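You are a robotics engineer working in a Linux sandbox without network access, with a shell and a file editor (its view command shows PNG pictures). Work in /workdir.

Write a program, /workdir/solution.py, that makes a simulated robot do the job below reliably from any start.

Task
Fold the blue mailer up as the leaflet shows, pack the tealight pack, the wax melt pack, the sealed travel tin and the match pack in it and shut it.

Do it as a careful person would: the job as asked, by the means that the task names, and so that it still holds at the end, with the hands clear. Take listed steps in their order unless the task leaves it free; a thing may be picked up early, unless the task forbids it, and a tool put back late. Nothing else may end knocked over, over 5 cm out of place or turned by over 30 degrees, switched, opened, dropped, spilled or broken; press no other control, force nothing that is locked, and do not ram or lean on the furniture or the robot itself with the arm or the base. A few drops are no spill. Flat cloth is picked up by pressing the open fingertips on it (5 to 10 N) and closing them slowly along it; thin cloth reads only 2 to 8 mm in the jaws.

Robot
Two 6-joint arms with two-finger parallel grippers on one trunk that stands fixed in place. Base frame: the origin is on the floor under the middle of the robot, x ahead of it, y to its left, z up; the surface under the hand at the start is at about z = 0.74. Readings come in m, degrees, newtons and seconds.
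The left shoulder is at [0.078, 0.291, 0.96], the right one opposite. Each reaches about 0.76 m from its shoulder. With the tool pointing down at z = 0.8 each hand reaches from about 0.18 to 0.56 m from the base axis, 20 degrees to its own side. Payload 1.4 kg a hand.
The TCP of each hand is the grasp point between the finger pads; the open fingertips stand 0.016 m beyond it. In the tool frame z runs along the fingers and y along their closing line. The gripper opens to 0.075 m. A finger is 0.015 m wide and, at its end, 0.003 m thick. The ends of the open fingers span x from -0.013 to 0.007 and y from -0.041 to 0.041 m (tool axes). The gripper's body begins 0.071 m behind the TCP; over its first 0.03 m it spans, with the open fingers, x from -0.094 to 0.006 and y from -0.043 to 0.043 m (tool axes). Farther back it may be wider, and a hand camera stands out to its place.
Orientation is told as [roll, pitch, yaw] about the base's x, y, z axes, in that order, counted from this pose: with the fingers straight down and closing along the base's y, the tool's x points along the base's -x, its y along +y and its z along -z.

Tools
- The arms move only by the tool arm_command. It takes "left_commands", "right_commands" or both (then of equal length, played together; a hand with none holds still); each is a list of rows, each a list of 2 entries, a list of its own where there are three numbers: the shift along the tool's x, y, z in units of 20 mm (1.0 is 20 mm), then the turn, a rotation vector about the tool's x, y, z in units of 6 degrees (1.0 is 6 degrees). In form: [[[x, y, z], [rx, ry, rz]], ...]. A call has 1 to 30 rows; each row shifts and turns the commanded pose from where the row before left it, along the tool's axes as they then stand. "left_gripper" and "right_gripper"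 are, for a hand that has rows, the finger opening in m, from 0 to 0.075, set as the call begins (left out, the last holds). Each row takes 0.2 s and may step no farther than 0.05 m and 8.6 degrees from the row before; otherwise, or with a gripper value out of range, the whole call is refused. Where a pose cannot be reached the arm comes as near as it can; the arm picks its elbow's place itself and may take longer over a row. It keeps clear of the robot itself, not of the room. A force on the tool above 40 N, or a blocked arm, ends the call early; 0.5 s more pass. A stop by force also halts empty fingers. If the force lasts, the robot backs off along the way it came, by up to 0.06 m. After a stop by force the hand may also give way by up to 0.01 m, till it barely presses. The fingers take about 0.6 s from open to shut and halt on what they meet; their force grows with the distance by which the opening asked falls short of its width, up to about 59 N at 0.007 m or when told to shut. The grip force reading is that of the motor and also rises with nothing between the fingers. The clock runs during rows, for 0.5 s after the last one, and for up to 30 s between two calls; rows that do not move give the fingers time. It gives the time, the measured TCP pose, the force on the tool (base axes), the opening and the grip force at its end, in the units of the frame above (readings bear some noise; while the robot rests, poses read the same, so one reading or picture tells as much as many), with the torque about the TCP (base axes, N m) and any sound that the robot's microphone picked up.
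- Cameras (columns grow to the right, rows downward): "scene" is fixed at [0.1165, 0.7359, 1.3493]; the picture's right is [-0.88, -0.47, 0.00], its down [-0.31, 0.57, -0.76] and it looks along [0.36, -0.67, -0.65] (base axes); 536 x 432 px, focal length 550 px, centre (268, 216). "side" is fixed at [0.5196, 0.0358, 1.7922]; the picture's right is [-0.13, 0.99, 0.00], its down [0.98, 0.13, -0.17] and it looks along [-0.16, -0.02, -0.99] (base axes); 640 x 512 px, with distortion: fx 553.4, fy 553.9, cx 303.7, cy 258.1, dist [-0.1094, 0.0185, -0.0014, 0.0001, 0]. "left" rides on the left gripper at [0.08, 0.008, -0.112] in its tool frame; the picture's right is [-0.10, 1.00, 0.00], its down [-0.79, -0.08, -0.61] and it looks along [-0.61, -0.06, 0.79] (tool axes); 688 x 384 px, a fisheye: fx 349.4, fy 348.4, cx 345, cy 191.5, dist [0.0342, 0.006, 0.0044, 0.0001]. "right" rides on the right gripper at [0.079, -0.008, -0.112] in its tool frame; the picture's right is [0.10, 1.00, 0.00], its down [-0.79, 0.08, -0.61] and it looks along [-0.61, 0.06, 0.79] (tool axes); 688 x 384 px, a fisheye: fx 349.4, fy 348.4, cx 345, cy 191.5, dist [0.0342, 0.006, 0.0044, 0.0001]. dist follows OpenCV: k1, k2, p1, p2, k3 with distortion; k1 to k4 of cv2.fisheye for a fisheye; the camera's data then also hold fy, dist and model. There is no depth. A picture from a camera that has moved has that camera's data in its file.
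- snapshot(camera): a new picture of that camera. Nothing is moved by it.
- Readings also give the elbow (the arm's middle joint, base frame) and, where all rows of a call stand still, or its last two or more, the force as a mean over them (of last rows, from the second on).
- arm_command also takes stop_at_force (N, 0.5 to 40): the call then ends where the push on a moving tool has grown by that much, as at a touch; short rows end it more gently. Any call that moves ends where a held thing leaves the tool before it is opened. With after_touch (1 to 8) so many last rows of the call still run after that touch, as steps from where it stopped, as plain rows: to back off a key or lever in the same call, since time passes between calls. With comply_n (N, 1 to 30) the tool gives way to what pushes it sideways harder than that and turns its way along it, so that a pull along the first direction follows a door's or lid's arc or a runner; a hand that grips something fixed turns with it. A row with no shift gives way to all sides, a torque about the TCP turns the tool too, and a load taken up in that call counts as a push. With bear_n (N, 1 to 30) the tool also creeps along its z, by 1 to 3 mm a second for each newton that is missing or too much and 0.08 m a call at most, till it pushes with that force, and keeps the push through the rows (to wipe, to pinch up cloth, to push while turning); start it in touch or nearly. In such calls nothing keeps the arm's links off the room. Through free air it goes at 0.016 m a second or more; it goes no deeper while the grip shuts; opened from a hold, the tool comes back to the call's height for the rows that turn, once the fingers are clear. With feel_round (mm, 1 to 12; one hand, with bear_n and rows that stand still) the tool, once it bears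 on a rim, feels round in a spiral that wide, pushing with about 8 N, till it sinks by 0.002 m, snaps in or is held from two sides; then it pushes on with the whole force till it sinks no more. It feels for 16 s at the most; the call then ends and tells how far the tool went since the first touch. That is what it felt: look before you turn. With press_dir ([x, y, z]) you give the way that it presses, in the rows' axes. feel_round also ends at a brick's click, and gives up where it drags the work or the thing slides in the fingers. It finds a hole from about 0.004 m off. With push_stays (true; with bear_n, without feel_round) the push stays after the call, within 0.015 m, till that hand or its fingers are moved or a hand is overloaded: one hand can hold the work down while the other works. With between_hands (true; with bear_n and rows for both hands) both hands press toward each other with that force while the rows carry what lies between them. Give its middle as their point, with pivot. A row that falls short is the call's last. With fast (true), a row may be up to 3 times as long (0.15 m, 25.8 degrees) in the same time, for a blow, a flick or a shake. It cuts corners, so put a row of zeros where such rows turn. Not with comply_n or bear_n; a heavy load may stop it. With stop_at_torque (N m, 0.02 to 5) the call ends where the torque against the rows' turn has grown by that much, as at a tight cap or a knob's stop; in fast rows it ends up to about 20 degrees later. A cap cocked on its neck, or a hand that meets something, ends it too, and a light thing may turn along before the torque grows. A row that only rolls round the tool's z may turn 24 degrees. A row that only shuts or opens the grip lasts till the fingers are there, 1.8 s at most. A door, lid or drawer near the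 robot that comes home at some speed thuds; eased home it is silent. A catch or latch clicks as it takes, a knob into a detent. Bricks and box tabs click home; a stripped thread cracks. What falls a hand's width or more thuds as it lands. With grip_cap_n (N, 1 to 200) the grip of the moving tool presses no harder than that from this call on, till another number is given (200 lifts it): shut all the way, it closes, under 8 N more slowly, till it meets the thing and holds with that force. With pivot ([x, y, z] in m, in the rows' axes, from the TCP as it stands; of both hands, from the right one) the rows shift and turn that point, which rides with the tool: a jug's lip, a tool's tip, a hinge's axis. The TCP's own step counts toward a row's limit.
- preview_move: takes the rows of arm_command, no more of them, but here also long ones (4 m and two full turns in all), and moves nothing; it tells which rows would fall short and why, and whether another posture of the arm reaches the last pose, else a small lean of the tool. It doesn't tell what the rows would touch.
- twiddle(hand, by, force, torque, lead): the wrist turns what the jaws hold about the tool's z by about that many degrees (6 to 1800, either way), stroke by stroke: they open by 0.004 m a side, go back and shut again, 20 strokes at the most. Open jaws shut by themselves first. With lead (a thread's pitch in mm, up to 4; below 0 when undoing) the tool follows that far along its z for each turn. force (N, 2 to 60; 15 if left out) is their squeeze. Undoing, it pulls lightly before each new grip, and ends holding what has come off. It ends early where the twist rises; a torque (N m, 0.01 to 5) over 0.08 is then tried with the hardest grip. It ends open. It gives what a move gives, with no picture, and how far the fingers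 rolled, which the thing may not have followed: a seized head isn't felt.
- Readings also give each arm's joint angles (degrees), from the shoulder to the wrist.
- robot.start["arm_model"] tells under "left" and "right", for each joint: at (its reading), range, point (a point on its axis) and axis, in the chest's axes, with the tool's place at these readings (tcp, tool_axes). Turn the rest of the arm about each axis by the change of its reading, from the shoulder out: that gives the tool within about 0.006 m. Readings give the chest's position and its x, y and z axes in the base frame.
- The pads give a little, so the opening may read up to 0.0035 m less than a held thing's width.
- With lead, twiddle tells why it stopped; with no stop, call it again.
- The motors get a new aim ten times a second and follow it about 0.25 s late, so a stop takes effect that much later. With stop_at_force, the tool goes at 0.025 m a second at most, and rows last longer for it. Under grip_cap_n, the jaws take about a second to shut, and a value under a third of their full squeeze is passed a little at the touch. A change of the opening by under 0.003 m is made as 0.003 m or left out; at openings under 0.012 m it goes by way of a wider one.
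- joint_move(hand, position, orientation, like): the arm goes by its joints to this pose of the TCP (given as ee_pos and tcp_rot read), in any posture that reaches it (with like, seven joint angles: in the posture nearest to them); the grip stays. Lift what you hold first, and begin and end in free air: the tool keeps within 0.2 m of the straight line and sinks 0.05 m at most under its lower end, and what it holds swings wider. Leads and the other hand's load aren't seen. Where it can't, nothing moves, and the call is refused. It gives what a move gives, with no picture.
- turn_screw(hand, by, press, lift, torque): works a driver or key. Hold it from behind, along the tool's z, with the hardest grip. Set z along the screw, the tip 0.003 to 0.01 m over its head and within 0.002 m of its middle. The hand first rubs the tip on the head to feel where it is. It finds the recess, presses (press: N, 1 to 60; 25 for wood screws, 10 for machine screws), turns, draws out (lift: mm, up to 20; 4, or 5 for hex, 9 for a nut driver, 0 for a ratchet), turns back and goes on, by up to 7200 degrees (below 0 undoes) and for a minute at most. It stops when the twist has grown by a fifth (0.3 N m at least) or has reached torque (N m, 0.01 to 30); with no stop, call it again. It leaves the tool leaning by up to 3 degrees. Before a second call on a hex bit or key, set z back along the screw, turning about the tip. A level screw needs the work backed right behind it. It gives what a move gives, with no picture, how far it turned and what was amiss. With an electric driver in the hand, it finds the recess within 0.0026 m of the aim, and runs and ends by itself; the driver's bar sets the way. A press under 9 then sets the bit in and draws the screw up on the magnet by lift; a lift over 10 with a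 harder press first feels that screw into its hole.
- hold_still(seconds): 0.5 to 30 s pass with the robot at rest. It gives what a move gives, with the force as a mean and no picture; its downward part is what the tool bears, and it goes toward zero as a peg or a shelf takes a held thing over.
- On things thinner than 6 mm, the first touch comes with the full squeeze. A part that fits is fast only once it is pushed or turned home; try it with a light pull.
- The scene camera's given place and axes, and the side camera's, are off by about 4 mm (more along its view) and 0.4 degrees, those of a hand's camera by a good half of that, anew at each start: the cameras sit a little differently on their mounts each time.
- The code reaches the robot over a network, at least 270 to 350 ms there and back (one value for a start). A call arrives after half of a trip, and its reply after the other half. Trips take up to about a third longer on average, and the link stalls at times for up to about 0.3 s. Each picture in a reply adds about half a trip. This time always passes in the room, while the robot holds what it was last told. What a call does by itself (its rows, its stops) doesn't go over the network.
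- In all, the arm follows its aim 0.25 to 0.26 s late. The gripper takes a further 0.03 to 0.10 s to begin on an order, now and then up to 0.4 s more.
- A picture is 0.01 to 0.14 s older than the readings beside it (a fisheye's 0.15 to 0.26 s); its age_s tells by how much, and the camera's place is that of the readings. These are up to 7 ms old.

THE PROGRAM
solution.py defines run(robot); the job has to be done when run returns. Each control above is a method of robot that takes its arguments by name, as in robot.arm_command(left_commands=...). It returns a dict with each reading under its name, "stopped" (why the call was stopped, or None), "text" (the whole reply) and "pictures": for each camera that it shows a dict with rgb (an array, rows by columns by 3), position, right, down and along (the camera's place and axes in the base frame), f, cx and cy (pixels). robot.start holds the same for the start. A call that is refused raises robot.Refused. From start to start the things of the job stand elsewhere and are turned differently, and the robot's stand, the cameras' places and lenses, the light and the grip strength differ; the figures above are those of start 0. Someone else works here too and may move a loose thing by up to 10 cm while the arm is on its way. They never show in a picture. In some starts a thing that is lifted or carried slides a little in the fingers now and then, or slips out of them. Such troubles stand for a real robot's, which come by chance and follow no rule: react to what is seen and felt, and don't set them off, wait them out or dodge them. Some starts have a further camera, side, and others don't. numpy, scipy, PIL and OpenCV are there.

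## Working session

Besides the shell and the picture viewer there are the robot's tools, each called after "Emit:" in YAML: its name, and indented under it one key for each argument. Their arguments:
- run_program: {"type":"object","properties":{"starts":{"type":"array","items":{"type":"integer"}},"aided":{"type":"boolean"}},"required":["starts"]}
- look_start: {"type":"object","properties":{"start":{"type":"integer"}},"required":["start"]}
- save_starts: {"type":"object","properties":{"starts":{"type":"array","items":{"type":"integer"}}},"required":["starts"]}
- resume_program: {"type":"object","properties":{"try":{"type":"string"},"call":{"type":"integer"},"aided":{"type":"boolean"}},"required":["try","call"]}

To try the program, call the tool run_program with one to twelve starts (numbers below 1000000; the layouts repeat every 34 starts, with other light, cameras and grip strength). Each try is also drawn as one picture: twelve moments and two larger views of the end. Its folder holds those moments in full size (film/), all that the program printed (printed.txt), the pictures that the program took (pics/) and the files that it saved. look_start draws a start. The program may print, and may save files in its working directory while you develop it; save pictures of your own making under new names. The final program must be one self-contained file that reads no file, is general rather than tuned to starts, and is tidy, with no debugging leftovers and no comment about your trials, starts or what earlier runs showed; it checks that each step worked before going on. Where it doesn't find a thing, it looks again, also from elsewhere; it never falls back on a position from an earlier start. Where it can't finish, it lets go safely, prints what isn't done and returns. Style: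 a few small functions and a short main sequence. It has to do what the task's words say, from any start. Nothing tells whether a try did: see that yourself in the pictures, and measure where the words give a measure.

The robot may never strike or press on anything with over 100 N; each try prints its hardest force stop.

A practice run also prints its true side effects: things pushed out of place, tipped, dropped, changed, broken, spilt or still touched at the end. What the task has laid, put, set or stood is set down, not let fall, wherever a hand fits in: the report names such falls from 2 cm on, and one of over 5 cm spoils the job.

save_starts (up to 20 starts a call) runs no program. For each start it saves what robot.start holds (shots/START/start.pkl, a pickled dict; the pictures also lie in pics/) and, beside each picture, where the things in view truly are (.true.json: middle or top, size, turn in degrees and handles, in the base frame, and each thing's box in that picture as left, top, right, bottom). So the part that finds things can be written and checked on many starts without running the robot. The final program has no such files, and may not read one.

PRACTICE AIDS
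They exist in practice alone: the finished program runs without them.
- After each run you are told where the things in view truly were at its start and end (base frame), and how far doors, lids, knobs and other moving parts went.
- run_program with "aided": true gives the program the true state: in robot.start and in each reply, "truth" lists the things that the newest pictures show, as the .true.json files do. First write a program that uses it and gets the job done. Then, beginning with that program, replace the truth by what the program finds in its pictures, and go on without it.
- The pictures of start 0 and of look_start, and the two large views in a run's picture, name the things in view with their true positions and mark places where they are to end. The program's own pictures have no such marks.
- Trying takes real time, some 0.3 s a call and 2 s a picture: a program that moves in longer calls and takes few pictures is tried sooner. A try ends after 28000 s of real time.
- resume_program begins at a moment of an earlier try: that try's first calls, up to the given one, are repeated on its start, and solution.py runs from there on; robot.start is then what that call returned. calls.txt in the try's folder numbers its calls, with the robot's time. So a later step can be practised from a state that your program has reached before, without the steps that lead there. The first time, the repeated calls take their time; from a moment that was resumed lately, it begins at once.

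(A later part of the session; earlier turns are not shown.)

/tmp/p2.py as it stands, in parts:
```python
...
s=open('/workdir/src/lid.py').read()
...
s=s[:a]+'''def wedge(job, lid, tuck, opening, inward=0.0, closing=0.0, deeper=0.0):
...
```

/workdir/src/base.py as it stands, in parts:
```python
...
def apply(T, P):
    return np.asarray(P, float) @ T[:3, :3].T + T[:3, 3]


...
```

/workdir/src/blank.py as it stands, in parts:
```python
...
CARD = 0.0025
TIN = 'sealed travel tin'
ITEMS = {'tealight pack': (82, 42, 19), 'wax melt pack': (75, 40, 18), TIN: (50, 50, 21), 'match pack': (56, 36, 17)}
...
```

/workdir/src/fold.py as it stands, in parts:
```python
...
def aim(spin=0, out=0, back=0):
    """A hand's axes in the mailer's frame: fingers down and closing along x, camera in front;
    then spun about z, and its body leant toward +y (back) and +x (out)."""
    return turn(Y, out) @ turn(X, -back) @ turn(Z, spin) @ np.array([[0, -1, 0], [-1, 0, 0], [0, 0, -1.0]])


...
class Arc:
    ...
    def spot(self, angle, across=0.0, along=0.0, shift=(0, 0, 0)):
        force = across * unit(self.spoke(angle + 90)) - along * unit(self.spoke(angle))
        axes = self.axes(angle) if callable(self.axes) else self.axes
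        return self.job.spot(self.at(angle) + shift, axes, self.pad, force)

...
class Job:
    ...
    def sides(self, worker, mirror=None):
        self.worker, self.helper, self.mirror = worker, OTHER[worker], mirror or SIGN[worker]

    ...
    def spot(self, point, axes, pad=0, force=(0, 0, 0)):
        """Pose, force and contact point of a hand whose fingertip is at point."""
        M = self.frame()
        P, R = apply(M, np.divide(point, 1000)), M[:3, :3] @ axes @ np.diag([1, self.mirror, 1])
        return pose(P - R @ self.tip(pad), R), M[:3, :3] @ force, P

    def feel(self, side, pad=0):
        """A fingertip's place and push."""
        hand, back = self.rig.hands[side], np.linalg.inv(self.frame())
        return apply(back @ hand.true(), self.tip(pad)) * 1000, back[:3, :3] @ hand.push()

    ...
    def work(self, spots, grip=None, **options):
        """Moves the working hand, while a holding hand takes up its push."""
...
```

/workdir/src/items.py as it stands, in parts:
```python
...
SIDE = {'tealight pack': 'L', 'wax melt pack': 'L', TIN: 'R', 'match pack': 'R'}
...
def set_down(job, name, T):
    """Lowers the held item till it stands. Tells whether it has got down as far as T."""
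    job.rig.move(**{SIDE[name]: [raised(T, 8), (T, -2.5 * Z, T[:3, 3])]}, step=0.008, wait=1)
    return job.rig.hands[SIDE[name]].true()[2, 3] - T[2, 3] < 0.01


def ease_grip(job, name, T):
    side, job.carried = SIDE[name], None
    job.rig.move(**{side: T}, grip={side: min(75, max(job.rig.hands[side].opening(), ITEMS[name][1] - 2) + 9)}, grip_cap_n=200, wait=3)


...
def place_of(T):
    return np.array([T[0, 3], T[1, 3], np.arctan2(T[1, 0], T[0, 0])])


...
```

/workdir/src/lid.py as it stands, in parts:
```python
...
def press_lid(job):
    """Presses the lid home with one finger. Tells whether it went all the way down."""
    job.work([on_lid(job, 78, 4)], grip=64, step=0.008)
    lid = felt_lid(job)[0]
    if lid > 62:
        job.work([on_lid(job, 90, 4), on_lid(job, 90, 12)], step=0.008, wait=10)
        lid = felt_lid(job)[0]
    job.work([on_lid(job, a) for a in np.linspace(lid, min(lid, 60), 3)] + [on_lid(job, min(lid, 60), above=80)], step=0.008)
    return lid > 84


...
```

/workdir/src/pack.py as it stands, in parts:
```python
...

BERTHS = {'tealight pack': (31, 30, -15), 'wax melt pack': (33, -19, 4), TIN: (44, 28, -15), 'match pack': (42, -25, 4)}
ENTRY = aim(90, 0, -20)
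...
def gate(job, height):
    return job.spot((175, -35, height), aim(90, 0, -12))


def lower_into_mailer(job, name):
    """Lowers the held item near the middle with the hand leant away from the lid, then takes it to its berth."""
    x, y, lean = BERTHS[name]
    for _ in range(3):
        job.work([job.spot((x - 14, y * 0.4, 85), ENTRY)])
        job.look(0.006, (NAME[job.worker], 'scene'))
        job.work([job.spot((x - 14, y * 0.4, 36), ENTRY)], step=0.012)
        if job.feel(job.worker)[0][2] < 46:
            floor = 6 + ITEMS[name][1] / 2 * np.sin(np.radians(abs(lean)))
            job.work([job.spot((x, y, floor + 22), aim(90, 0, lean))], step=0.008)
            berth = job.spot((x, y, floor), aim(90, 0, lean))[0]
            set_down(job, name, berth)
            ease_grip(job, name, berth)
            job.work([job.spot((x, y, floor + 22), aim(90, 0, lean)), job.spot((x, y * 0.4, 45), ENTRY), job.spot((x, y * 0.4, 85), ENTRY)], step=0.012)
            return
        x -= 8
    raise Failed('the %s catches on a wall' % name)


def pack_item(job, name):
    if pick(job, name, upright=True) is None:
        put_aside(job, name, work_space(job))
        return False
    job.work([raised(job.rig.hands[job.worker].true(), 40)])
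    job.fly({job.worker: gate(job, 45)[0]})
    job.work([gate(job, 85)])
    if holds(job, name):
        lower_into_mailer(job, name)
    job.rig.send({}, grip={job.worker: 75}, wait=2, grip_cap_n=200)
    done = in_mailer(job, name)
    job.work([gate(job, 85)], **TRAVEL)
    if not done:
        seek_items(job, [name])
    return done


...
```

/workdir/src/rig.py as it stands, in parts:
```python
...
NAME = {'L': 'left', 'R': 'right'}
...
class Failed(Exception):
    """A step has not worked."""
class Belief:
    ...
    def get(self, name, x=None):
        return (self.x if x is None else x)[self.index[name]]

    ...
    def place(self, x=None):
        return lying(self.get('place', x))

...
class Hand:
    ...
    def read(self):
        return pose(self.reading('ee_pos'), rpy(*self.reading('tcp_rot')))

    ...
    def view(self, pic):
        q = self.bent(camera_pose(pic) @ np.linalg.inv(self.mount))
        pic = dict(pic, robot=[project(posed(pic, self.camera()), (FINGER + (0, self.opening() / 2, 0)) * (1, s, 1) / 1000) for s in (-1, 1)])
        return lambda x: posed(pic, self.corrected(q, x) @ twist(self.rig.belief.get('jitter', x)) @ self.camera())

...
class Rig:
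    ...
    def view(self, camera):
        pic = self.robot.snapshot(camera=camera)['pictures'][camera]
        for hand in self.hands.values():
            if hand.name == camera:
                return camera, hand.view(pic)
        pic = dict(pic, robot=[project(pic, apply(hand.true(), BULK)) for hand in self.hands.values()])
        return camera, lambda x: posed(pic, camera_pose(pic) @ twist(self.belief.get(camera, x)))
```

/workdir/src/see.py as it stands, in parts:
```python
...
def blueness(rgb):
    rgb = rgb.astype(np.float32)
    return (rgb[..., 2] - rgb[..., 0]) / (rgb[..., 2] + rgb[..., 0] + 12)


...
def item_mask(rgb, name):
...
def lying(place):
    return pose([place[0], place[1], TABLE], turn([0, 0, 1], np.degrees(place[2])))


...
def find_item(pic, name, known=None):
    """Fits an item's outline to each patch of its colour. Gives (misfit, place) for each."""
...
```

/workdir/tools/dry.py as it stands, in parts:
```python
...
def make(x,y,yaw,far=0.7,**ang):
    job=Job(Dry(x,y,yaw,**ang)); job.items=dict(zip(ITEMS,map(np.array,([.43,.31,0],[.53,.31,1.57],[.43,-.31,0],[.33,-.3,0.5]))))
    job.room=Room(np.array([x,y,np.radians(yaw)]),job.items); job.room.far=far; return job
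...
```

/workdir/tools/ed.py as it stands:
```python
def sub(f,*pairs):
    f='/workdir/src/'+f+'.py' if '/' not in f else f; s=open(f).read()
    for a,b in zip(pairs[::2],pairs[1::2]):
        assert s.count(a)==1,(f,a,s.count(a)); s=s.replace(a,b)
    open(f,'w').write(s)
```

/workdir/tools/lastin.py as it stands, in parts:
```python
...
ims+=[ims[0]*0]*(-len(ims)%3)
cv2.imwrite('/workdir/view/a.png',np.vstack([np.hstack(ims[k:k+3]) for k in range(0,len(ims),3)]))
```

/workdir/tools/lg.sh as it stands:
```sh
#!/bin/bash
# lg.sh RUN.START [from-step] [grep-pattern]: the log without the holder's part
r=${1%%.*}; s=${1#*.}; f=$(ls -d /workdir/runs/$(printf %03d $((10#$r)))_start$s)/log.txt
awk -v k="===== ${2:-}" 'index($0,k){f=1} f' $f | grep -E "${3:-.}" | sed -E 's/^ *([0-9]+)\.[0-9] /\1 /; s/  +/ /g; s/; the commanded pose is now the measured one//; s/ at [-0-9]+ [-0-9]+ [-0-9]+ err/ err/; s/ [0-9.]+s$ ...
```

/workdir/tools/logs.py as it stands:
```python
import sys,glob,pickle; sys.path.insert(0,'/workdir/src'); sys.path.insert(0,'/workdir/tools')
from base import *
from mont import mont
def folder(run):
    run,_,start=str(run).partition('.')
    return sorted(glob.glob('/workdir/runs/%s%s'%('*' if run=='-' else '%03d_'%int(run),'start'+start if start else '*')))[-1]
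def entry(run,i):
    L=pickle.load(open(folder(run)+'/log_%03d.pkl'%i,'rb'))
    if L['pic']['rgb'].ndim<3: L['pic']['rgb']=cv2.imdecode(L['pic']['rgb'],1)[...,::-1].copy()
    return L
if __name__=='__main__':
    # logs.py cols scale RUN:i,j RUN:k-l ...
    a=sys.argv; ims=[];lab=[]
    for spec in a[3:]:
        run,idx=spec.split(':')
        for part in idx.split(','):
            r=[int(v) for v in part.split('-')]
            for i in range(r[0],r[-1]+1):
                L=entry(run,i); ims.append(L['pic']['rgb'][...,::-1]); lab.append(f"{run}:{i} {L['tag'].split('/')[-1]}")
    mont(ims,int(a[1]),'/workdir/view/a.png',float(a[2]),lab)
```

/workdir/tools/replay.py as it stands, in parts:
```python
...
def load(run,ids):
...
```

```bash
cd /workdir && cat > /tmp/seat2.py <<'P'
import sys,re; sys.path.insert(0,'/workdir/tools')
from replay import *
from multiprocessing import Pool
np.set_printoptions(precision=1,suppress=True,linewidth=200)
def one(d):
    run='%s.%s'%(d.split('/')[-1][:3],d.split('start')[1]); out=[]
    fs=sorted(glob.glob(d+'/log_*.pkl'))[80:]; names=list(ITEMS); k=0; ent=None
    for f in fs:
        L=pickle.load(open(f,'rb'))
        if 'lower_into' in L['tag']: ent=f
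        if 'in_mailer' in L['tag'] and ent and k<4:
            n=names[k]; k+=1; ent=None; h=SIDE[n]; s=-1 if h=='L' else 1
            job=load(run,[int(f[-7:-4])]); T=job.T; m=T['blue mailer']
            p=apply(np.linalg.inv(lying([*m['centre'][:2],np.radians(m['yaw'])])),T[n]['centre'])*1000
            row=[s*p[0],p[1],(T[n]['yaw']-m['yaw']+90)%180-90]
            for look in (0,1):
                if look: job.look(0.004,job.cams)
                pic=job.rig.view(NAME[h])[1](job.belief.x); pic=dict(pic,position=np.array(pic['position'])-CARD*Z)
                f2=find_item(pic,n,job.belief.get('place')); f2=min(f2,key=lambda f:f[0]) if f2 else (9,np.zeros(3))
                Q=np.linalg.inv(job.belief.place())@lying(f2[1]); q=Q[:2,3]*1000
                row+=[f2[0]*100,s*q[0]-row[0],q[1]-row[1],(np.degrees(place_of(Q)[2])-row[2]+90)%180-90]
            out.append((n,row+[int(d.split('start')[1])]))
    return out
with Pool(8) as p: R=sum(p.map(one,sorted(glob.glob('/workdir/runs/07[6-9]_start*'))),[])
for n in ITEMS:
    r=np.array([x for m,x in R if m==n]); print(n); 
    if 'tea' in n: print(r)
    print(r.mean(0)); print(r.std(0))
P
OMP_NUM_THREADS=1 python3 /tmp/seat2.py
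```

```text
tealight pack
[[31.6 25.6 -1.   2.3 -4.6 -0.1  0.   2.1 -3.  -1.3 -0.5 61. ]
 [30.4 32.5 -2.   2.  -1.9  0.7  0.9  1.9 -1.4 -1.5  0.4 68. ]
 [26.4 24.5 -1.   1.2 -1.   0.5 -0.8  1.2 -1.2  0.5 -0.6 69. ]
 [25.4 23.3 -6.   0.9  5.8  8.4  5.3  0.9  8.5  5.8  5.5 70. ]
 [33.  30.  -1.   2.1 -3.9 -0.1 -0.1  2.1 -4.1 -1.7 -0.7 71. ]
 [35.9 25.2 -6.   2.7 -4.9  3.2  4.1  2.4 -1.5 -1.1 -0.8 72. ]
 [33.  28.2 -1.   2.  -4.9  2.6  1.1  2.1 -3.3 -0.8 -1.  73. ]
 [28.5 31.5 -2.   1.6 -1.6  4.9  0.4  1.7 -1.7  0.6 -0.2 74. ]
 [25.8 24.4 -3.   1.1  2.   2.4  2.2  1.2 -1.4 -1.7  0.3 75. ]
 [29.  30.   0.   1.2 -0.2  2.3 -1.2  1.2 -0.4  0.  -1.3 77. ]
 [29.  28.   0.   0.6 -0.5  2.  -1.3  0.7 -0.7 -0.6 -1.3 78. ]
 [32.6 31.4 -1.   2.6 -4.8  1.2  0.3  2.2 -5.2 -1.7 -0.9 68. ]
 [33.5 30.6 -1.   1.7 -4.   3.  -0.6  1.5 -2.7 -0.9 -1.1 72. ]
 [33.5 29.6 -2.   1.8 -3.4  3.9  0.5  1.8 -3.4 -1.2  0.1 76. ]
 [30.5 27.5 -2.   1.1 -2.5  1.7  1.3  0.9 -0.5 -0.3 -0.4 79. ]
 [26.6 25.5 -1.   0.9 -1.9  1.5  1.   0.7 -0.6  0.6 -0.  80. ]
 [28.7 20.7 -7.   1.8 -0.9  6.9  5.6  1.8  0.7  5.4  5.8 81. ]
 [28.5 28.5 -2.   2.  -3.6  0.1  1.   1.6 -2.8 -0.9 -0.7 82. ]
 [30.  29.   0.   1.9 -2.3  2.9 -1.7  1.8 -1.5  0.7 -1.6 83. ]
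 [28.  26.   0.   1.3 -1.7 -0.3 -1.2  1.4 -1.6 -1.  -1.8 84. ]
 [32.1 26.1  0.   1.3 -2.5  2.2 -0.6  1.4 -1.4 -1.2 -0.1 85. ]
 [22.5 29.4 -1.   0.8  0.9 -1.   0.5  0.8  0.4 -1.1  0.1 86. ]
 [24.9 22.3 -4.   1.1  4.3  5.2  2.7  1.1 -0.6 -0.4  0.  87. ]]
[29.5 27.4 -1.9  1.6 -1.7  2.3  0.8  1.5 -1.3 -0.2 -0.  76.1]
[3.3 3.1 2.  0.6 2.8 2.3 2.  0.5 2.5 1.9 1.9 6.6]
wax melt pack
[ 32.  -19.1  -1.9   1.9  -4.1   1.1   2.1   1.9  -1.7  -1.9  -0.3  76.1]
[3.7 2.3 2.2 0.6 2.7 1.6 2.2 0.5 2.  1.2 1.1 6.6]
sealed travel tin
[42.4 25.1  3.   3.  -4.4  1.6 -0.5  2.9 -4.1  0.4  9.5 76.1]
[ 1.7  1.2 49.3  0.6  1.2  1.2 52.5  0.6  1.   0.7 50.1  6.6]
match pack
[ 39.8 -23.6   0.    2.   -3.4  -1.9   0.3   1.9  -2.9  -1.    0.9  76.1]
[2.3 1.7 0.8 0.4 1.2 1.6 0.8 0.3 0.7 1.1 0.7 6.6]
```

```bash
cd /workdir && python3 - <<'P'
import cv2,glob,sys,numpy as np
sys.path.insert(0,'src')
from see import *
ims=[]
for d in sorted(glob.glob('runs/081_start*')):
    fs=sorted(glob.glob(d+'/pics/*_right.png')); best=None
    for f in fs[-16:]:
        im=cv2.imread(f); rgb=im[...,::-1].copy()
        a=[item_mask(rgb,n)[:300,200:520].sum() for n in ('tealight pack','wax melt pack','match pack')]
        if min(a)>1500 and a[2]<9000: best=f
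    if best is None: print(d); continue
    im=cv2.imread(best); im=np.uint8(255*(im/255.)**0.7)[10:330,190:570]; im=im.copy(); cv2.putText(im,best.split('start')[-1].replace('/pics/',' '),(4,16),0,0.55,(0,0,255),2); ims.append(im)
ims+=[ims[0]*0]*(-len(ims)%4)
cv2.imwrite('view/a.png',np.vstack([np.hstack(ims[k:k+4]) for k in range(0,len(ims),4)]))
P
```

```text
runs/081_start93
```

View /workdir/view/a.png

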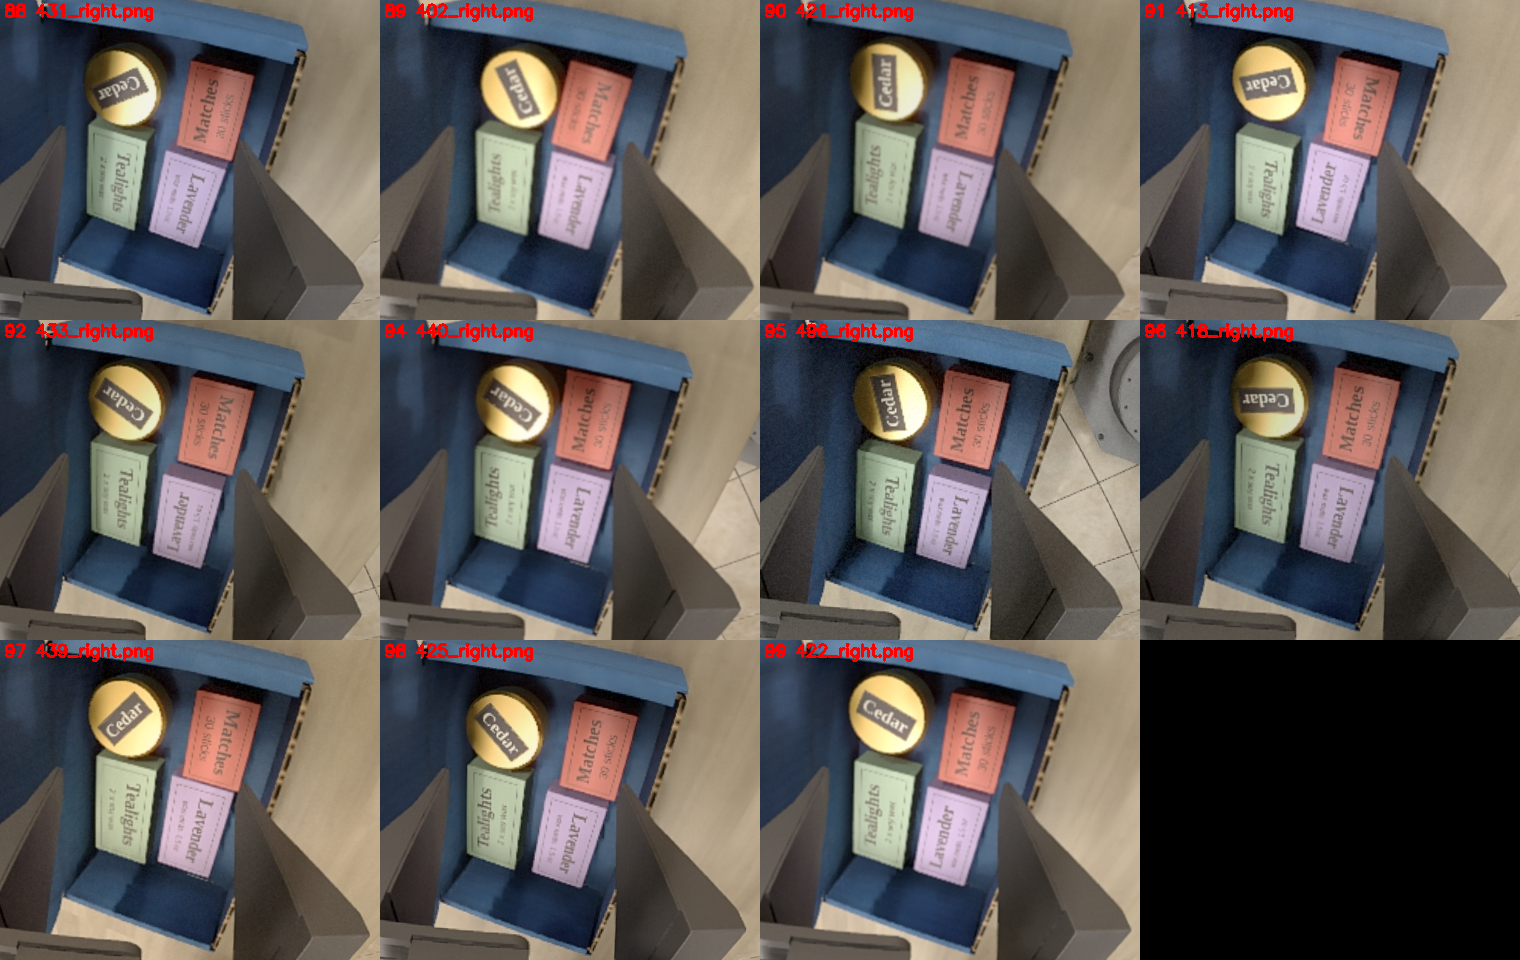

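```bash
cd /workdir && for d in runs/079_start* runs/078_start* runs/061_start5 runs/069_start22; do echo "$(basename $d) $(grep 'wedge lid' $d/log.txt | tail -1 | cut -c8-) | $(grep 'LOOK.*shut_lid' $d/log.txt | tail -1 | cut -c8-150)"; done; grep -n "def overhang" -A12 src/see.py; grep -n "def find_edges" -B22 -A50 src/see.py
```

```text
079_start68 c479     wedge lid 94 tuck -10 | c485 #148 LOOK attempt/shut_lid n537 ag0.96 at 405 5 -89 err 5 0 0 lid=87(91) tuck=81(88) 1.1s
079_start72 c517     wedge lid 92 tuck -5 | c523 #164 LOOK attempt/shut_lid n477 ag0.96 at 395 1 269 err 1 -5 0 lid=87(91) 1.1s
079_start76 c506     wedge lid 93 tuck -6 | c512 #158 LOOK attempt/shut_lid n508 ag0.94 at 412 8 271 err 3 -1 1 lid=92(91) tuck=81(89) 1.1s
079_start79 c481     wedge lid 92 tuck -3 | c487 #144 LOOK attempt/shut_lid n625 ag0.96 at 396 4 -86 err -10 -2 0 lid=90(91) 1.1s
079_start80 c482     wedge lid 93 tuck -7 | c488 #143 LOOK attempt/shut_lid n688 ag0.97 at 411 2 273 err -8 -2 0 lid=90(91) 1.1s
079_start81 c483     wedge lid 93 tuck -7 | c489 #150 LOOK attempt/shut_lid n487 ag0.96 at 407 8 267 err -7 2 0 lid=88(91) tuck=82(89) innerR=99(96) 1.2s
079_start82 c501     wedge lid 93 tuck -8 | c507 #150 LOOK attempt/shut_lid n556 ag0.97 at 404 -0 269 err -9 -0 -0 lid=88(91) 1.1s
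079_start83 c498     wedge lid 94 tuck -6 | c504 #152 LOOK attempt/shut_lid n541 ag0.98 at 406 1 273 err 2 -1 -0 back=89(91) lid=93(91) tuck=82(89) 1.1s
079_start84 c489     wedge lid 93 tuck -7 | c495 #149 LOOK attempt/shut_lid n538 ag0.96 at 403 10 271 err -3 -1 -0 back=89(91) lid=89(91) tuck=81(89) 1.1s
079_start85 c520     wedge lid 94 tuck -8 | c526 #157 LOOK attempt/shut_lid n522 ag0.96 at 412 8 270 err -10 -3 0 lid=87(91) tuck=80(88) 1.1s
079_start86 c487     wedge lid 92 tuck -3 | c493 #146 LOOK attempt/shut_lid n543 ag0.96 at 418 2 -89 err -9 -4 -1 lid=90(91) 1.1s
079_start87 c516     wedge lid 95 tuck -10 | c522 #159 LOOK attempt/shut_lid n496 ag0.97 at 408 12 269 err -9 5 0 lid=88(91) tuck=86(88) 1.2s
078_start61 c531     wedge lid 94 tuck -8 | c537 #158 LOOK attempt/shut_lid n468 ag0.95 at 399 1 271 err 0 1 0 lid=104(91) tuck=80(89) wingL=85(92) wingR=85(92) 1.1s
078_start68 c488     wedge lid 93 tuck -7 | c494 #150 LOOK attempt/shut_lid n577 ag0.78 at 412 4 -89 err 7 0 -0 lid=105(91) tuck=80(88) wingL=87(92) 3.8s
078_start69 c529     wedge lid 93 tuck -5 | c535 #160 LOOK attempt/shut_lid n596 ag0.95 at 414 -1 272 err -2 3 -0 back=89(91) lid=88(91) tuck=82(88) 1.1s
078_start70 c492     wedge lid 92 tuck -5 | c498 #148 LOOK attempt/shut_lid n640 ag0.98 at 408 9 267 err -8 -1 -0 lid=96(91) tuck=82(89) 1.2s
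078_start71 c494     wedge lid 94 tuck -8 | c500 #148 LOOK attempt/shut_lid n560 ag0.96 at 402 4 272 err -9 5 1 lid=92(91) 1.1s
078_start72 c528     wedge lid 91 tuck -7 | c534 #174 LOOK attempt/shut_lid n527 ag0.96 at 407 4 267 lid=85(92) 1.5s
078_start73 c485     wedge lid 93 tuck -8 | c491 #152 LOOK attempt/shut_lid n556 ag0.97 at 410 7 271 err -7 0 0 front=94(89) lid=94(91) tuck=80(88) 1.2s
078_start74 c493     wedge lid 94 tuck -9 | c499 #152 LOOK attempt/shut_lid n603 ag0.95 at 422 11 268 err -10 -0 0 front=94(89) lid=90(91) tuck=84(89) 1.1s
078_start75 c504     wedge lid 94 tuck -6 | c510 #153 LOOK attempt/shut_lid n475 ag0.97 at 410 3 271 err -10 3 -0 lid=93(91) tuck=81(88) 1.2s
078_start76  | 
078_start77 c484     wedge lid 93 tuck -6 | c490 #145 LOOK attempt/shut_lid n587 ag0.97 at 409 -3 273 err -4 -1 0 lid=106(91) 1.1s
078_start78 c470     wedge lid 94 tuck -8 | c476 #141 LOOK attempt/shut_lid n605 ag0.97 at 410 -2 272 err -7 -3 0 lid=93(91) 1.2s
061_start5  | c490 #155 LOOK attempt/shut_lid n546 ag0.97 at 397 3 269 err -9 2 0 lid=83(82) tuck=87(97) 1.1s
069_start22 c530     wedge lid 77 tuck 31 | c536 #177 LOOK attempt/shut_lid n555 ag0.94 at 441 -19 -84 tuck=88(98) 1.3s
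174:def overhang(pic, frames):
175-    """How much blue card sticks out of the model's silhouette, as a share of it."""
176-    card = np.uint8(card_map(pic) > 0.5)
177-    mask = silhouette(pic, card.shape, frames)
178-    labels = cv2.connectedComponents(card | mask)[1]
179-    return np.sum(np.isin(labels, labels[mask > 0]) & (cv2.dilate(mask, np.ones((3, 3))) == 0)) / (mask.sum() + 50)
180-
181-
182-def climb(score, start, steps, halvings=3):
183-    """Pattern search for the highest score."""
184-    best, top = np.array(start, float), score(start)
185-    for level in range(halvings):
186-        for _ in range(12):
57-def carried(frames, points):
58-    return np.einsum('nij,nj->ni', frames[:, :3, :3], points) + frames[:, :3, 3]
59-
60-
61-def camera_pose(pic):
62-    return pose(pic['position'], Rot.from_matrix(np.array([pic['right'], pic['down'], pic['along']]).T).as_matrix())
63-
64-
65-def posed(pic, C):
66-    return dict(pic, position=C[:3, 3], right=C[:3, 0], down=C[:3, 1], along=C[:3, 2])
67-
68-
69-def sample(image, uv):
70-    uv = uv.astype(np.float32)
71-    return cv2.remap(image, uv[..., 0], uv[..., 1], cv2.INTER_LINEAR, borderMode=cv2.BORDER_REPLICATE)
72-
73-
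74-def blueness(rgb):
75-    rgb = rgb.astype(np.float32)
76-    return (rgb[..., 2] - rgb[..., 0]) / (rgb[..., 2] + rgb[..., 0] + 12)
77-
78-
79:def find_edges(pic, frames, reach):
80-    """Seeks the blank's visible outline in a picture, up to reach pixels from where the model puts it."""
81-    F, eye = frames[EDGE_PANEL], np.asarray(pic['position'])
82-    P, along, normal = carried(F, EDGE_POINT), carried(F, EDGE_ALONG) - F[:, :3, 3], F[:, :3, 2]
83-    out = np.cross(P - eye, along)
84-    out *= (np.sign(np.sum(out * np.cross(along, normal), 1)) / (np.linalg.norm(out, axis=1) + 1e-12))[:, None]
85-    face = np.sign(np.sum(out * normal, 1))[:, None] * CARD / 2
86-    own, near = cast(frames, eye, P - 0.0012 * out - eye)
87-    behind, _ = cast(frames, eye, P + 0.002 * out - eye)
88-    P = P + face * normal
89-    uv = project(pic, P)
90-    t = project(pic, P + 0.001 * along) - uv
91-    n = np.c_[t[:, 1], -t[:, 0]] / (np.linalg.norm(t, axis=1, keepdims=True) + 1e-9)
92-    n *= np.sign(np.sum(n * (project(pic, P + 0.001 * out) - uv), 1))[:, None]
93-    h, w = pic['rgb'].shape[:2]
94-    ok = (own == EDGE_PANEL) & (behind < 0) & (uv > 3).all(1) & (uv < (w - 4, h - 4)).all(1) & ((P - eye) @ pic['along'] > 0.02)
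95-    if ok.sum() < 5:
96-        return None
97-    i = np.flatnonzero(ok)
98-    s = np.arange(-reach - 3, reach + 3.1, 0.5)
99-    side = np.c_[n[i, 1], -n[i, 0]][:, None]
100-    line = uv[i, None] + s[None, :, None] * n[i, None]
101-    rgb = sum(sample(pic['rgb'], line + d * side).astype(np.float32) for d in (-1, 0, 1)) / 3
102-    blue, red = blueness(rgb), rgb[..., 0]
103-    fall = (blue[:, 2:-10] - blue[:, 10:-2]) * (blue[:, :-12] > 0.06) * (blue[:, 12:] < -0.03) * (red[:, 12:] > 50)
104-    j = np.argmax(fall * np.exp(-0.25 * (s[6:-6] / reach) ** 2), 1)
105-    rows = np.arange(len(i))[:, None]
106-    window = (rgb[..., 0] - 0.5 * rgb[..., 2])[rows, j[:, None] + np.arange(13)]
107-    low, high = window[:, :6].min(1, keepdims=True), window[:, 7:].max(1, keepdims=True)
108-    rise = np.clip((window - low) / (high - low + 1e-6), 0, 1)
109-    rise[np.arange(13) < np.argmin(window[:, :6], 1)[:, None]] = 0
110-    rise[np.arange(13) > 7 + np.argmax(window[:, 7:], 1)[:, None]] = 1
111-    offset = s[6 + j] + 3.25 - 0.5 * rise.sum(1)
112-    good = fall[rows[:, 0], j] > 0.12
113-    i, offset = i[good], offset[good]
114-    return dict(panel=EDGE_PANEL[i], point=EDGE_POINT[i] + face[i] * [0, 0, 1], uv=uv[i] + offset[:, None] * n[i], normal=n[i], sought=int(ok.sum()))
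115-
116-
117-def edge_misfit(pic, frames, e):
118-    return np.sum((project(pic, carried(frames[e['panel']], e['point'])) - e['uv']) * e['normal'], 1)
119-
120-
121-def twist(x):
122-    return pose(x[:3], cv2.Rodrigues(x[3:6])[0])
123-
124-
125-def find_tip(pic, guess):
126-    """The pixel of the dark fingertip's apex near guess, or None."""
127-    u, v = np.int32(guess) - (24, 22)
128-    light = cv2.resize(pic['rgb'][v:v + 50, u:u + 48].max(2).astype(np.float32), None, fx=4, fy=4, interpolation=cv2.INTER_CUBIC)
129-    finger, ground = np.percentile(light[150:], 15), np.median(light[:30])
```

```bash
cd /workdir && for r in 079.81 078.70; do echo == $r; tools/lg.sh $r pack_items "lower_into\|set_down\|ease_grip" | cut -c1-150 | head -14; done; cat tools/dry.py | head -50
```

```text
== 079.81
== 078.70
"""Dry run of the steps with ideal arms: prints clearances per move.  usage: from dry import *; job=make(x,y,yaw,**angles); step(job)"""
import sys; sys.path.insert(0,'/workdir/tools')
from model import *
import inspect, fold, items, pack
from lid import *
SHOW=[]
def commanded(h,sp):
    T=sp[0]; K=KIN[h]; q,m=K.ik(T); tau=K.jac(q)[1].T@sum(np.r_[F,np.cross(P-T[:3,3],F)] for F,P in zip(sp[1::2],sp[2::2])); s=tau/SPRING
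    return K.fk(q+(1+FLEX)*s/max(1,np.degrees(abs(s).max())/13))[0], np.degrees(abs(s).max())
def bodygap(P):
    v=np.vstack([v for n,v in P if n not in('upper','fore')]); a,b=v[:,0]-.16,v[:,2]-.875
    return round(1000*np.where((a>0)|(b>0),np.hypot(np.maximum(a,0),np.maximum(b,0)),np.maximum(a,b)).min())
def stand(x,y,a): return ('stand',apply(lying([x,y,np.radians(a)]),np.array([[h*.5+d,w,h*.866] for h in (0,.3) for w in (-.207,.207) for d in (0,.01)])))
STANDS=[stand(.591,.103,12),stand(.591,-.103,-12),stand(.6,-.055,-10),stand(.6,.055,10)]
class DryHand:
    def __init__(s,h,T): s.h=h; s.kin=KIN[h]; s.sp=(T,np.zeros(3),T[:3,3]); s.w=75; s.name=NAME[h]; s.item=0
    def true(s): return s.sp[0]
    def push(s): return s.sp[1]
    def opening(s): return max(s.w,s.item)
    reaches=Hand.reaches
class Dry:
    def __init__(s,x,y,yaw,**ang):
        s.belief=Belief(); s.belief.reset('place',[x,y,np.radians(yaw)],0.001); s.on=True; s.quiet=False; s.worst={}; s.n=0; s.draw=set(); s.views=((0,35),(90,5),(0,89)); s.clicks=0; s.fixed=[]; s.mishaps=0
        for k,v in ang.items(): s.belief.reset(k,v,1)
        s.hands={h:DryHand(h,PARK[h]) for h in 'LR'}; s.hands['L'].rig=s.hands['R'].rig=s
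    def mailer(s): return mailer_parts(s.belief.place(),s.belief.angles())
    def move(s,grip=None,**o):
        paths={h:o[h] if isinstance(o[h],list) else [o[h]] for h in 'LR' if h in o}
        paths={h:[a if isinstance(a,tuple) else (a,np.zeros(3),a[:3,3]) for a in p] for h,p in paths.items()}
        for h,w in (grip or {}).items(): s.hands[h].w=w
        s.n+=1; worst={}
        fr=[f for f in inspect.stack()[1:] if f.function not in('work','help','hold','let_go','sweep','pinch','bear','heel','go')][0]
        if fr.function=='latch_side': s.clicks+=0.6
        def note(k,v,tag=''):
            if k not in worst or v<worst[k][0]: worst[k]=(v,tag)
        for i in range(max([len(p) for p in paths.values()]+[0])):
            A={h:s.hands[h].sp for h in 'LR'}; B={h:paths[h][min(i,len(paths[h])-1)] if h in paths else A[h] for h in 'LR'}
            g=[apart(A[h][0],B[h][0]) for h in 'LR']; k=int(max(1,*[np.ceil(max(d/0.03,a/20)) for d,a in g]))
            for j in range(k):
                t=(j+1)/k
                for h in 'LR': s.hands[h].sp=(blend(A[h][0],B[h][0],t),A[h][1]*(1-t)+B[h][1]*t,A[h][2]*(1-t)+B[h][2]*t,*B[h][3:])
                if not s.on: continue
                G=s.mailer(); P={};C={}
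                for h in 'LR':
                    H=s.hands[h]; w=H.opening()/1000; P[h],q,m=arm_parts(h,H.sp[0],w); C[h]=P[h]
                    if np.abs(H.sp[1]).max()>0:
                        c,sprung=commanded(h,H.sp); C[h],q,m2=arm_parts(h,c,w); m=min(m,m2); note(h+' spring',-round(sprung))
                    if h in paths:
                        note(h+' ik',round(m),'@%d'%i); note(h+' body',bodygap(C[h])); note(h+' low',*lowest(P[h]))
                        for d,a,b in clearance(P[h],STANDS,0.03)[:1]: note(h+' stand',d,a+'@%d'%i)
```

```bash
cd /workdir && for r in 079_start81 078_start70; do echo == $r; grep "lower_into\|set_down\|ease_grip" runs/$r/log.txt | grep -v put_aside | cut -c8-130 | head -14; done; sed -n 50,100p tools/dry.py; ls /tmp/d*.py | tail; grep -l lower_into /tmp/*.py
```

```text
== 079_start81
c311   pack_item/lower_into_mailer  | L 17 12 86 e 0 0 1 F 0.2 0.5 -0.2 w41.0
c313 #100 LOOK pack_item/lower_into_mailer n169 ag1.00 at 393 -2 270 err -5 1 -0 back=89(89) 0.4s
c314   pack_item/lower_into_mailer  | L 15 11 40 e -2 -1 4 F 0.0 1.3 -1.8 w41.0
c315   pack_item/lower_into_mailer  | L 29 28 38 e -2 -2 4 F 0.2 0.7 -1.6 w41.0
c316   lower_into_mailer/set_down  | L 30 25 16 e -1 -5 4 F -0.2 2.2 -5.0 w41.0
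c317   lower_into_mailer/ease_grip  | L 29 28 15 e -2 -2 4 F -0.1 1.5 -2.0 w50.0
c318   pack_item/lower_into_mailer  | L 31 10 82 e 0 -2 -3 F -0.0 0.1 0.8 w50.0
c330   pack_item/lower_into_mailer  | L 18 -7 88 e -1 0 3 F -0.0 1.4 -1.1 w38.9
c332 #104 LOOK pack_item/lower_into_mailer n243 ag1.00 at 403 -3 277 err -7 2 -0 0.4s
c333   pack_item/lower_into_mailer  | L 19 -11 38 e -0 -4 2 F -0.4 1.3 -1.5 w38.9
c334   pack_item/lower_into_mailer  | L 28 -19 34 e -5 -0 5 F 0.1 0.1 -1.8 w38.9
c335   lower_into_mailer/set_down  | L 27 -19 31 e -6 -0 24 F -0.4 1.7 -11.2 w39.1
c336   lower_into_mailer/ease_grip  | L 29 -19 22 e -4 -0 14 F -0.0 0.8 -5.2 w48.1
c337   pack_item/lower_into_mailer  | L 34 -7 81 e 1 0 -4 F -0.5 -0.1 1.0 w48.1
== 078_start70
c308   pack_item/lower_into_mailer  | L 16 15 85 e -1 3 -0 F -0.1 0.5 0.1 w40.9
c310 #96 LOOK pack_item/lower_into_mailer n256 ag0.99 at 394 0 270 err -7 -2 -1 back=90(89) 0.5s
c311   pack_item/lower_into_mailer  | L 15 15 39 e -2 3 3 F -0.3 1.1 -1.1 w40.9
c312   pack_item/lower_into_mailer  | L 28 32 36 e -3 2 2 F 0.1 -0.1 -0.6 w40.9
c313   lower_into_mailer/set_down  | L 29 29 14 e -2 -1 2 F -0.3 1.4 -4.0 w40.9
c314   lower_into_mailer/ease_grip  | L 30 29 13 e -1 -1 2 F -0.3 1.2 -1.4 w49.9
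c315   pack_item/lower_into_mailer  | L 29 13 79 e -2 1 -6 F -0.3 -0.6 1.8 w49.9
c327   pack_item/lower_into_mailer  | L 16 -5 84 e -3 3 -1 F -0.0 0.2 0.4 w38.9
c329 #100 LOOK pack_item/lower_into_mailer n204 ag1.00 at 407 4 277 err -7 -1 -0 0.5s
c330   pack_item/lower_into_mailer  | L 13 -9 38 e -6 -1 2 F -0.3 1.2 -1.4 w38.9
c331   pack_item/lower_into_mailer  | L 27 -16 31 e -6 3 1 F -0.0 0.0 -1.0 w38.9
c332   lower_into_mailer/set_down  | L 27 -18 14 e -6 1 7 F -0.4 0.7 -5.6 w38.9
c333   lower_into_mailer/ease_grip  | L 28 -17 14 e -5 2 6 F -0.4 0.5 -2.8 w48.0
c334   pack_item/lower_into_mailer  | L 30 -6 79 e -3 1 -6 F -0.4 -0.5 1.9 w48.0
                        for d,a,b in clearance(P[h],STANDS,0.03)[:1]: note(h+' stand',d,a+'@%d'%i)
                    for d,a,b in ([] if s.quiet else clearance(P[h],G,0.012)):
                        if h in paths: note(h+' '+b+(':f' if a[:2] in('f+','f-') else ':'+a),d,'@%d'%i)
                for nm,Q in (('LR',P),('cmdLR',C)):
                    for d,a,b in clearance(Q["L"],Q["R"],0.05)[:1]: note(nm,d,a+'/'+b+'@%d'%i)
        lim={'ik':15,'body':30,'low':28,'spring':-9}
        o=' '.join('%s=%s%s'%(k,v,t and '('+t+')') for k,(v,t) in sorted(worst.items()) if v<lim.get(k[2:],99))
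        if s.quiet:
            for k,(v,t) in worst.items():
                k=k.split()[-1]
                if k in('ik','body','cmdLR','stand') and v<s.worst.get((fr.function,k),(99,))[0]: s.worst[fr.function,k]=(v,fr.lineno)
        elif s.on: print('%2d %s:%d'%(s.n,fr.function,fr.lineno),o)
        if s.n in s.draw: s.show()
        if -s.n in s.draw: s.show(True)
    def report(s,lim=dict(ik=8,body=12,cmdLR=22,stand=12)):
        return ' '.join('%s:%d.%s=%d'%(f,l,k,v) for (f,k),(v,l) in s.worst.items() if v<lim[k])
    def send(s,paths,grip=None,**o):
        for h,w in (grip or {}).items(): s.hands[h].w=w
    def view(s,c): return None
    def pause(s,t): pass
    def show(s,cmd=False):
        G=[(s.mailer(),(230,150,70))]+[(arm_parts(h,commanded(h,s.hands[h].sp)[0] if cmd else s.hands[h].sp[0],s.hands[h].opening()/1000)[0],c) for h,c in (('L',(90,200,90)),('R',(90,90,230)))]
        SHOW.extend(render(G,v,s.belief.place()[:3,3]+[0,0,0.1],1100) for v in s.views)
def _look(job,*a,**k):
    if job.angle('lid')==7: job.expect(lid=9)
Job.look=_look
items.note_items=lambda job,views,names,*a:list(names)
def _holds(job,name): job.rig.hands[SIDE[name]].item=ITEMS[name][1]; return True
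def _in(job,name): job.rig.hands[SIDE[name]].item=0; return True
items.holds=pack.holds=_holds; pack.in_mailer=_in
def make(x,y,yaw,far=0.7,**ang):
    job=Job(Dry(x,y,yaw,**ang)); job.items=dict(zip(ITEMS,map(np.array,([.43,.31,0],[.53,.31,1.57],[.43,-.31,0],[.33,-.3,0.5]))))
    job.room=Room(np.array([x,y,np.radians(yaw)]),job.items); job.room.far=far; return job
def out(cols=3,sc=0.8):
    if SHOW: mont(SHOW,cols,'/workdir/view/a.png',sc)
/tmp/d2.py
/tmp/d20.py
/tmp/d21.py
/tmp/d3.py
/tmp/d4.py
/tmp/d5.py
/tmp/d6.py
/tmp/d7.py
/tmp/d8.py
/tmp/d9.py
/tmp/d7.py
/tmp/seat.py
/tmp/seat2.py
```

```bash
cd /workdir && cat /tmp/d7.py; cat > /tmp/d30.py <<'P'
import sys; sys.path.insert(0,'/workdir/tools')
from dry import *
A=dict(front=90,back=90,lid=float(sys.argv[1]),tuck=5,**{k+s:v for s in 'LR' for k,v in dict(fear=90,bear=90,outer=90,top=80,inner=99).items()})
for name in ITEMS:
    job=make(0.405,0,-90,**A); job.sides(SIDE[name]); job.rig.on=False; job.rig.hands[SIDE[name]].item=ITEMS[name][1]
    job.work([gate(job,85)],grip=0); job.rig.on=True; print(name); lower_into_mailer(job,name)
P
python3 /tmp/d30.py 0 | cut -c1-230 > /tmp/before.txt
python3 - <<'P'
import sys; sys.path.insert(0,'/workdir/tools')
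from ed import sub
sub('pack',"BERTHS = {'tealight pack': (31, 30, -15), 'wax melt pack': (33, -19, 4), TIN: (44, 28, -15), 'match pack': (42, -25, 4)}",
"BERTHS = {'tealight pack': (29, -15), 'wax melt pack': (-19, 4), TIN: (28, -15), 'match pack': (-25, 4)}")
s=open('/workdir/src/pack.py').read()
a=s.index('def lower_into_mailer'); b=s.index('def pack_item(')
s=s[:a]+'''def berth_item(job, name, wall):
    """Takes the held item up to the side wall, and sets it down so far back from that as to leave room for the lid's wing."""
    (y, lean), x = BERTHS[name], wall - 19
    floor, axes = 6 + ITEMS[name][1] / 2 * np.sin(np.radians(abs(lean))), aim(90, 0, lean)
    job.work([job.spot((wall, y * 0.4, 36), ENTRY)], step=0.008)
    job.work([job.spot((x + 10, y, floor + up), axes) for up in (22, 8)], step=0.008)
    berth = job.spot((x, y, floor), axes)[0]
    set_down(job, name, berth)
    ease_grip(job, name, berth)
    job.work([job.spot((x, y, floor + 22), axes), job.spot((x, y * 0.4, 45), ENTRY), job.spot((x, y * 0.4, 85), ENTRY)], step=0.012)


def lower_into_mailer(job, name):
    """Lowers the held item near the middle, with the hand leant away from the lid."""
    wall, y = 86 - ITEMS[name][0] / 2, BERTHS[name][0] * 0.4
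    for x in (wall - 30, wall - 38, wall - 46):
        job.work([job.spot((x, y, 85), ENTRY)])
        job.look(0.006, (NAME[job.worker], 'scene'))
        job.work([job.spot((x, y, 36), ENTRY)], step=0.012)
        if job.feel(job.worker)[0][2] < 46:
            return berth_item(job, name, wall)
    raise Failed('the %s catches on a wall' % name)


'''+s[b:]
open('/workdir/src/pack.py','w').write(s)
sub('lid',"    return lid > 84","    return lid > 88.5")
P
python3 /tmp/d30.py 0 | cut -c1-230 > /tmp/after.txt; cat /tmp/before.txt; echo; cat /tmp/after.txt
```

```text
import sys; sys.path.insert(0,'/workdir/tools')
from dry import *
F=dict(outerL=90,outerR=90,topL=80,topR=80,innerL=99,innerR=99,fearL=90,fearR=90,bearL=90,bearR=90,front=90,back=89)
for lid in (5,):
  job=make(0.392,0,-90,far=0.61,lid=lid,tuck=3,**F); job.latched={'L','R'}
  for name in ('tealight pack','wax melt pack'):
    job.sides(SIDE[name]); job.rig.hands['L'].item=40; job.rig.hands['L'].w=40; job.rig.on=False; job.work([gate(job,45)]); job.rig.on=True; job.work([gate(job,85)]); lower_into_mailer(job,name); job.work([gate(job,85)])
tealight pack
 2 lower_into_mailer:22 
 3 lower_into_mailer:24 
 4 lower_into_mailer:27 L back:f=5(@0) L lid:f=0(@0) L lid:rail=7(@0) L tuck:j6=0(@0)
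 5 set_down:118 L back:f=5(@0) L base:f=2(@1) L lid:f=0(@0) L lid:j6=4(@1) L lid:rail=7(@0) L tuck:j6=0(@0)
 6 ease_grip:124 L back:f=1(@0) L base:f=1(@0) L lid:f=0(@0) L lid:j6=4(@0) L lid:rail=7(@0) L tuck:j6=0(@0)
 7 lower_into_mailer:31 L back:f=1(@0) L lid:f=0(@0) L lid:rail=7(@0) L tuck:j6=0(@0)
wax melt pack
 2 lower_into_mailer:22 
 3 lower_into_mailer:24 L front:f=6(@0)
 4 lower_into_mailer:27 L front:f=10(@0) L lid:j6=2(@0) L tuck:j56=0(@0) L tuck:j6=0(@0)
 5 set_down:118 L base:f=3(@1) L front:f=5(@1) L lid:j6=0(@0) L tuck:j56=1(@0) L tuck:j6=0(@0)
 6 ease_grip:124 L base:f=2(@0) L front:f=1(@0) L lid:j6=0(@0) L tuck:j56=2(@0) L tuck:j6=0(@0)
 7 lower_into_mailer:31 L front:f=8(@0) L lid:j6=2(@0) L tuck:j56=0(@0) L tuck:j6=0(@0)
sealed travel tin
 2 lower_into_mailer:22 
 3 lower_into_mailer:24 
 4 lower_into_mailer:27 R back:f=3(@0) R lid:f=0(@0) R lid:rail=9(@0) R tuck:j6=0(@0)
 5 set_down:118 R back:f=3(@0) R base:f=2(@1) R lid:f=0(@0) R lid:j6=4(@1) R lid:rail=9(@0) R tuck:j6=0(@0)
 6 ease_grip:124 R back:f=0(@0) R base:f=1(@0) R lid:f=0(@0) R lid:j6=4(@0) R lid:rail=9(@0) R tuck:j6=0(@0)
 7 lower_into_mailer:31 R back:f=0(@0) R lid:f=0(@0) R lid:rail=9(@0) R tuck:j6=0(@0)
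match pack
 2 lower_into_mailer:22 
 3 lower_into_mailer:24 R front:f=6(@0)
 4 lower_into_mailer:27 R front:f=8(@0) R lid:j6=5(@0) R tuck:j56=6(@0) R tuck:j6=0(@0)
 5 set_down:118 R base:f=3(@1) R front:f=1(@1) R lid:j6=0(@0) R tuck:j56=7(@0) R tuck:j6=0(@0)
 6 ease_grip:124 R base:f=2(@0) R front:f=0(@0) R lid:j6=0(@0) R tuck:j56=8(@0) R tuck:j6=0(@0)
 7 lower_into_mailer:31 R front:f=4(@0) R lid:j6=5(@0) R tuck:j56=6(@0) R tuck:j6=0(@0)

tealight pack
 2 lower_into_mailer:34 
 3 lower_into_mailer:36 
 4 berth_item:22 
 5 berth_item:23 L back:f=6(@0) L base:f=10(@1) L lid:f=0(@0) L lid:j6=10(@1) L lid:rail=8(@0) L tuck:j6=0(@0)
 6 set_down:118 L back:f=6(@0) L base:f=2(@1) L lid:f=0(@0) L lid:j6=5(@1) L lid:rail=8(@0) L tuck:j6=0(@0)
 7 ease_grip:124 L back:f=2(@0) L base:f=1(@0) L lid:f=0(@0) L lid:j6=5(@0) L lid:rail=8(@0) L tuck:j6=0(@0)
 8 berth_item:27 L back:f=2(@0) L lid:f=0(@0) L lid:rail=8(@0) L tuck:j6=0(@0)
wax melt pack
 2 lower_into_mailer:34 
 3 lower_into_mailer:36 L front:f=6(@0)
 4 berth_item:22 L front:f=6(@0)
 5 berth_item:23 L base:f=11(@1) L front:f=8(@1) L lid:j6=0(@1) L tuck:j56=0(@0) L tuck:j6=0(@0)
 6 set_down:118 L base:f=3(@1) L front:f=5(@1) L lid:j6=0(@0) L tuck:j56=1(@0) L tuck:j6=0(@0)
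 7 ease_grip:124 L base:f=2(@0) L front:f=1(@0) L lid:j6=0(@0) L tuck:j56=2(@0) L tuck:j6=0(@0)
 8 berth_item:27 L front:f=8(@0) L lid:j6=2(@0) L tuck:j56=0(@0) L tuck:j6=0(@0)
sealed travel tin
 2 lower_into_mailer:34 
 3 lower_into_mailer:36 
 4 berth_item:22 
 5 berth_item:23 R back:f=3(@0) R base:f=10(@1) R lid:f=0(@0) R lid:j6=11(@1) R lid:rail=9(@0) R tuck:j6=0(@0)
 6 set_down:118 R back:f=3(@0) R base:f=2(@1) R lid:f=0(@0) R lid:j6=5(@1) R lid:rail=9(@0) R tuck:j6=0(@0)
 7 ease_grip:124 R back:f=0(@0) R base:f=1(@0) R lid:f=0(@0) R lid:j6=5(@0) R lid:rail=9(@0) R tuck:j6=0(@0)
 8 berth_item:27 R back:f=0(@0) R lid:f=0(@0) R lid:rail=9(@0) R tuck:j6=0(@0)
match pack
 2 lower_into_mailer:34 
 3 lower_into_mailer:36 R front:f=6(@0)
 4 berth_item:22 R front:f=6(@0)
 5 berth_item:23 R base:f=11(@1) R front:f=4(@1) R lid:j6=0(@1) R tuck:j56=5(@0) R tuck:j6=0(@0)
 6 set_down:118 R base:f=3(@1) R front:f=1(@1) R lid:j6=0(@0) R tuck:j56=7(@0) R tuck:j6=0(@0)
 7 ease_grip:124 R base:f=2(@0) R front:f=0(@0) R lid:j6=0(@0) R tuck:j56=8(@0) R tuck:j6=0(@0)
 8 berth_item:27 R front:f=4(@0) R lid:j6=5(@0) R tuck:j56=6(@0) R tuck:j6=0(@0)
```

```bash
cd /workdir && python3 - <<'P'
import cv2,glob,sys,numpy as np
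sys.path.insert(0,'src')
from see import *
rows=[]
for s in (91,93,95,88):
    fs=sorted(glob.glob('runs/081_start%d/pics/*_left.png'%s)); k0=None
    for k,f in enumerate(fs):
        if k<20: continue
        rgb=cv2.imread(f)[...,::-1].copy(); m=item_mask(rgb,'tealight pack')[50:260,280:400].sum(); b=(blueness(rgb)>0.1).mean()
        if m>12000 and b>0.3: k0=k
    pick=[fs[k0],fs[k0+1],fs[k0+4],fs[k0+5]]; r=[]
    for f in pick:
        im=cv2.imread(f); im=np.uint8(255*(im/255.)**0.6)[0:290,140:520].copy(); cv2.putText(im,f.split('start')[-1].replace('/pics/',' '),(4,280),0,0.55,(0,0,255),2); r.append(im)
    rows.append(np.hstack(r))
cv2.imwrite('view/a.png',np.vstack(rows))
P
```

```text
(no output)
```

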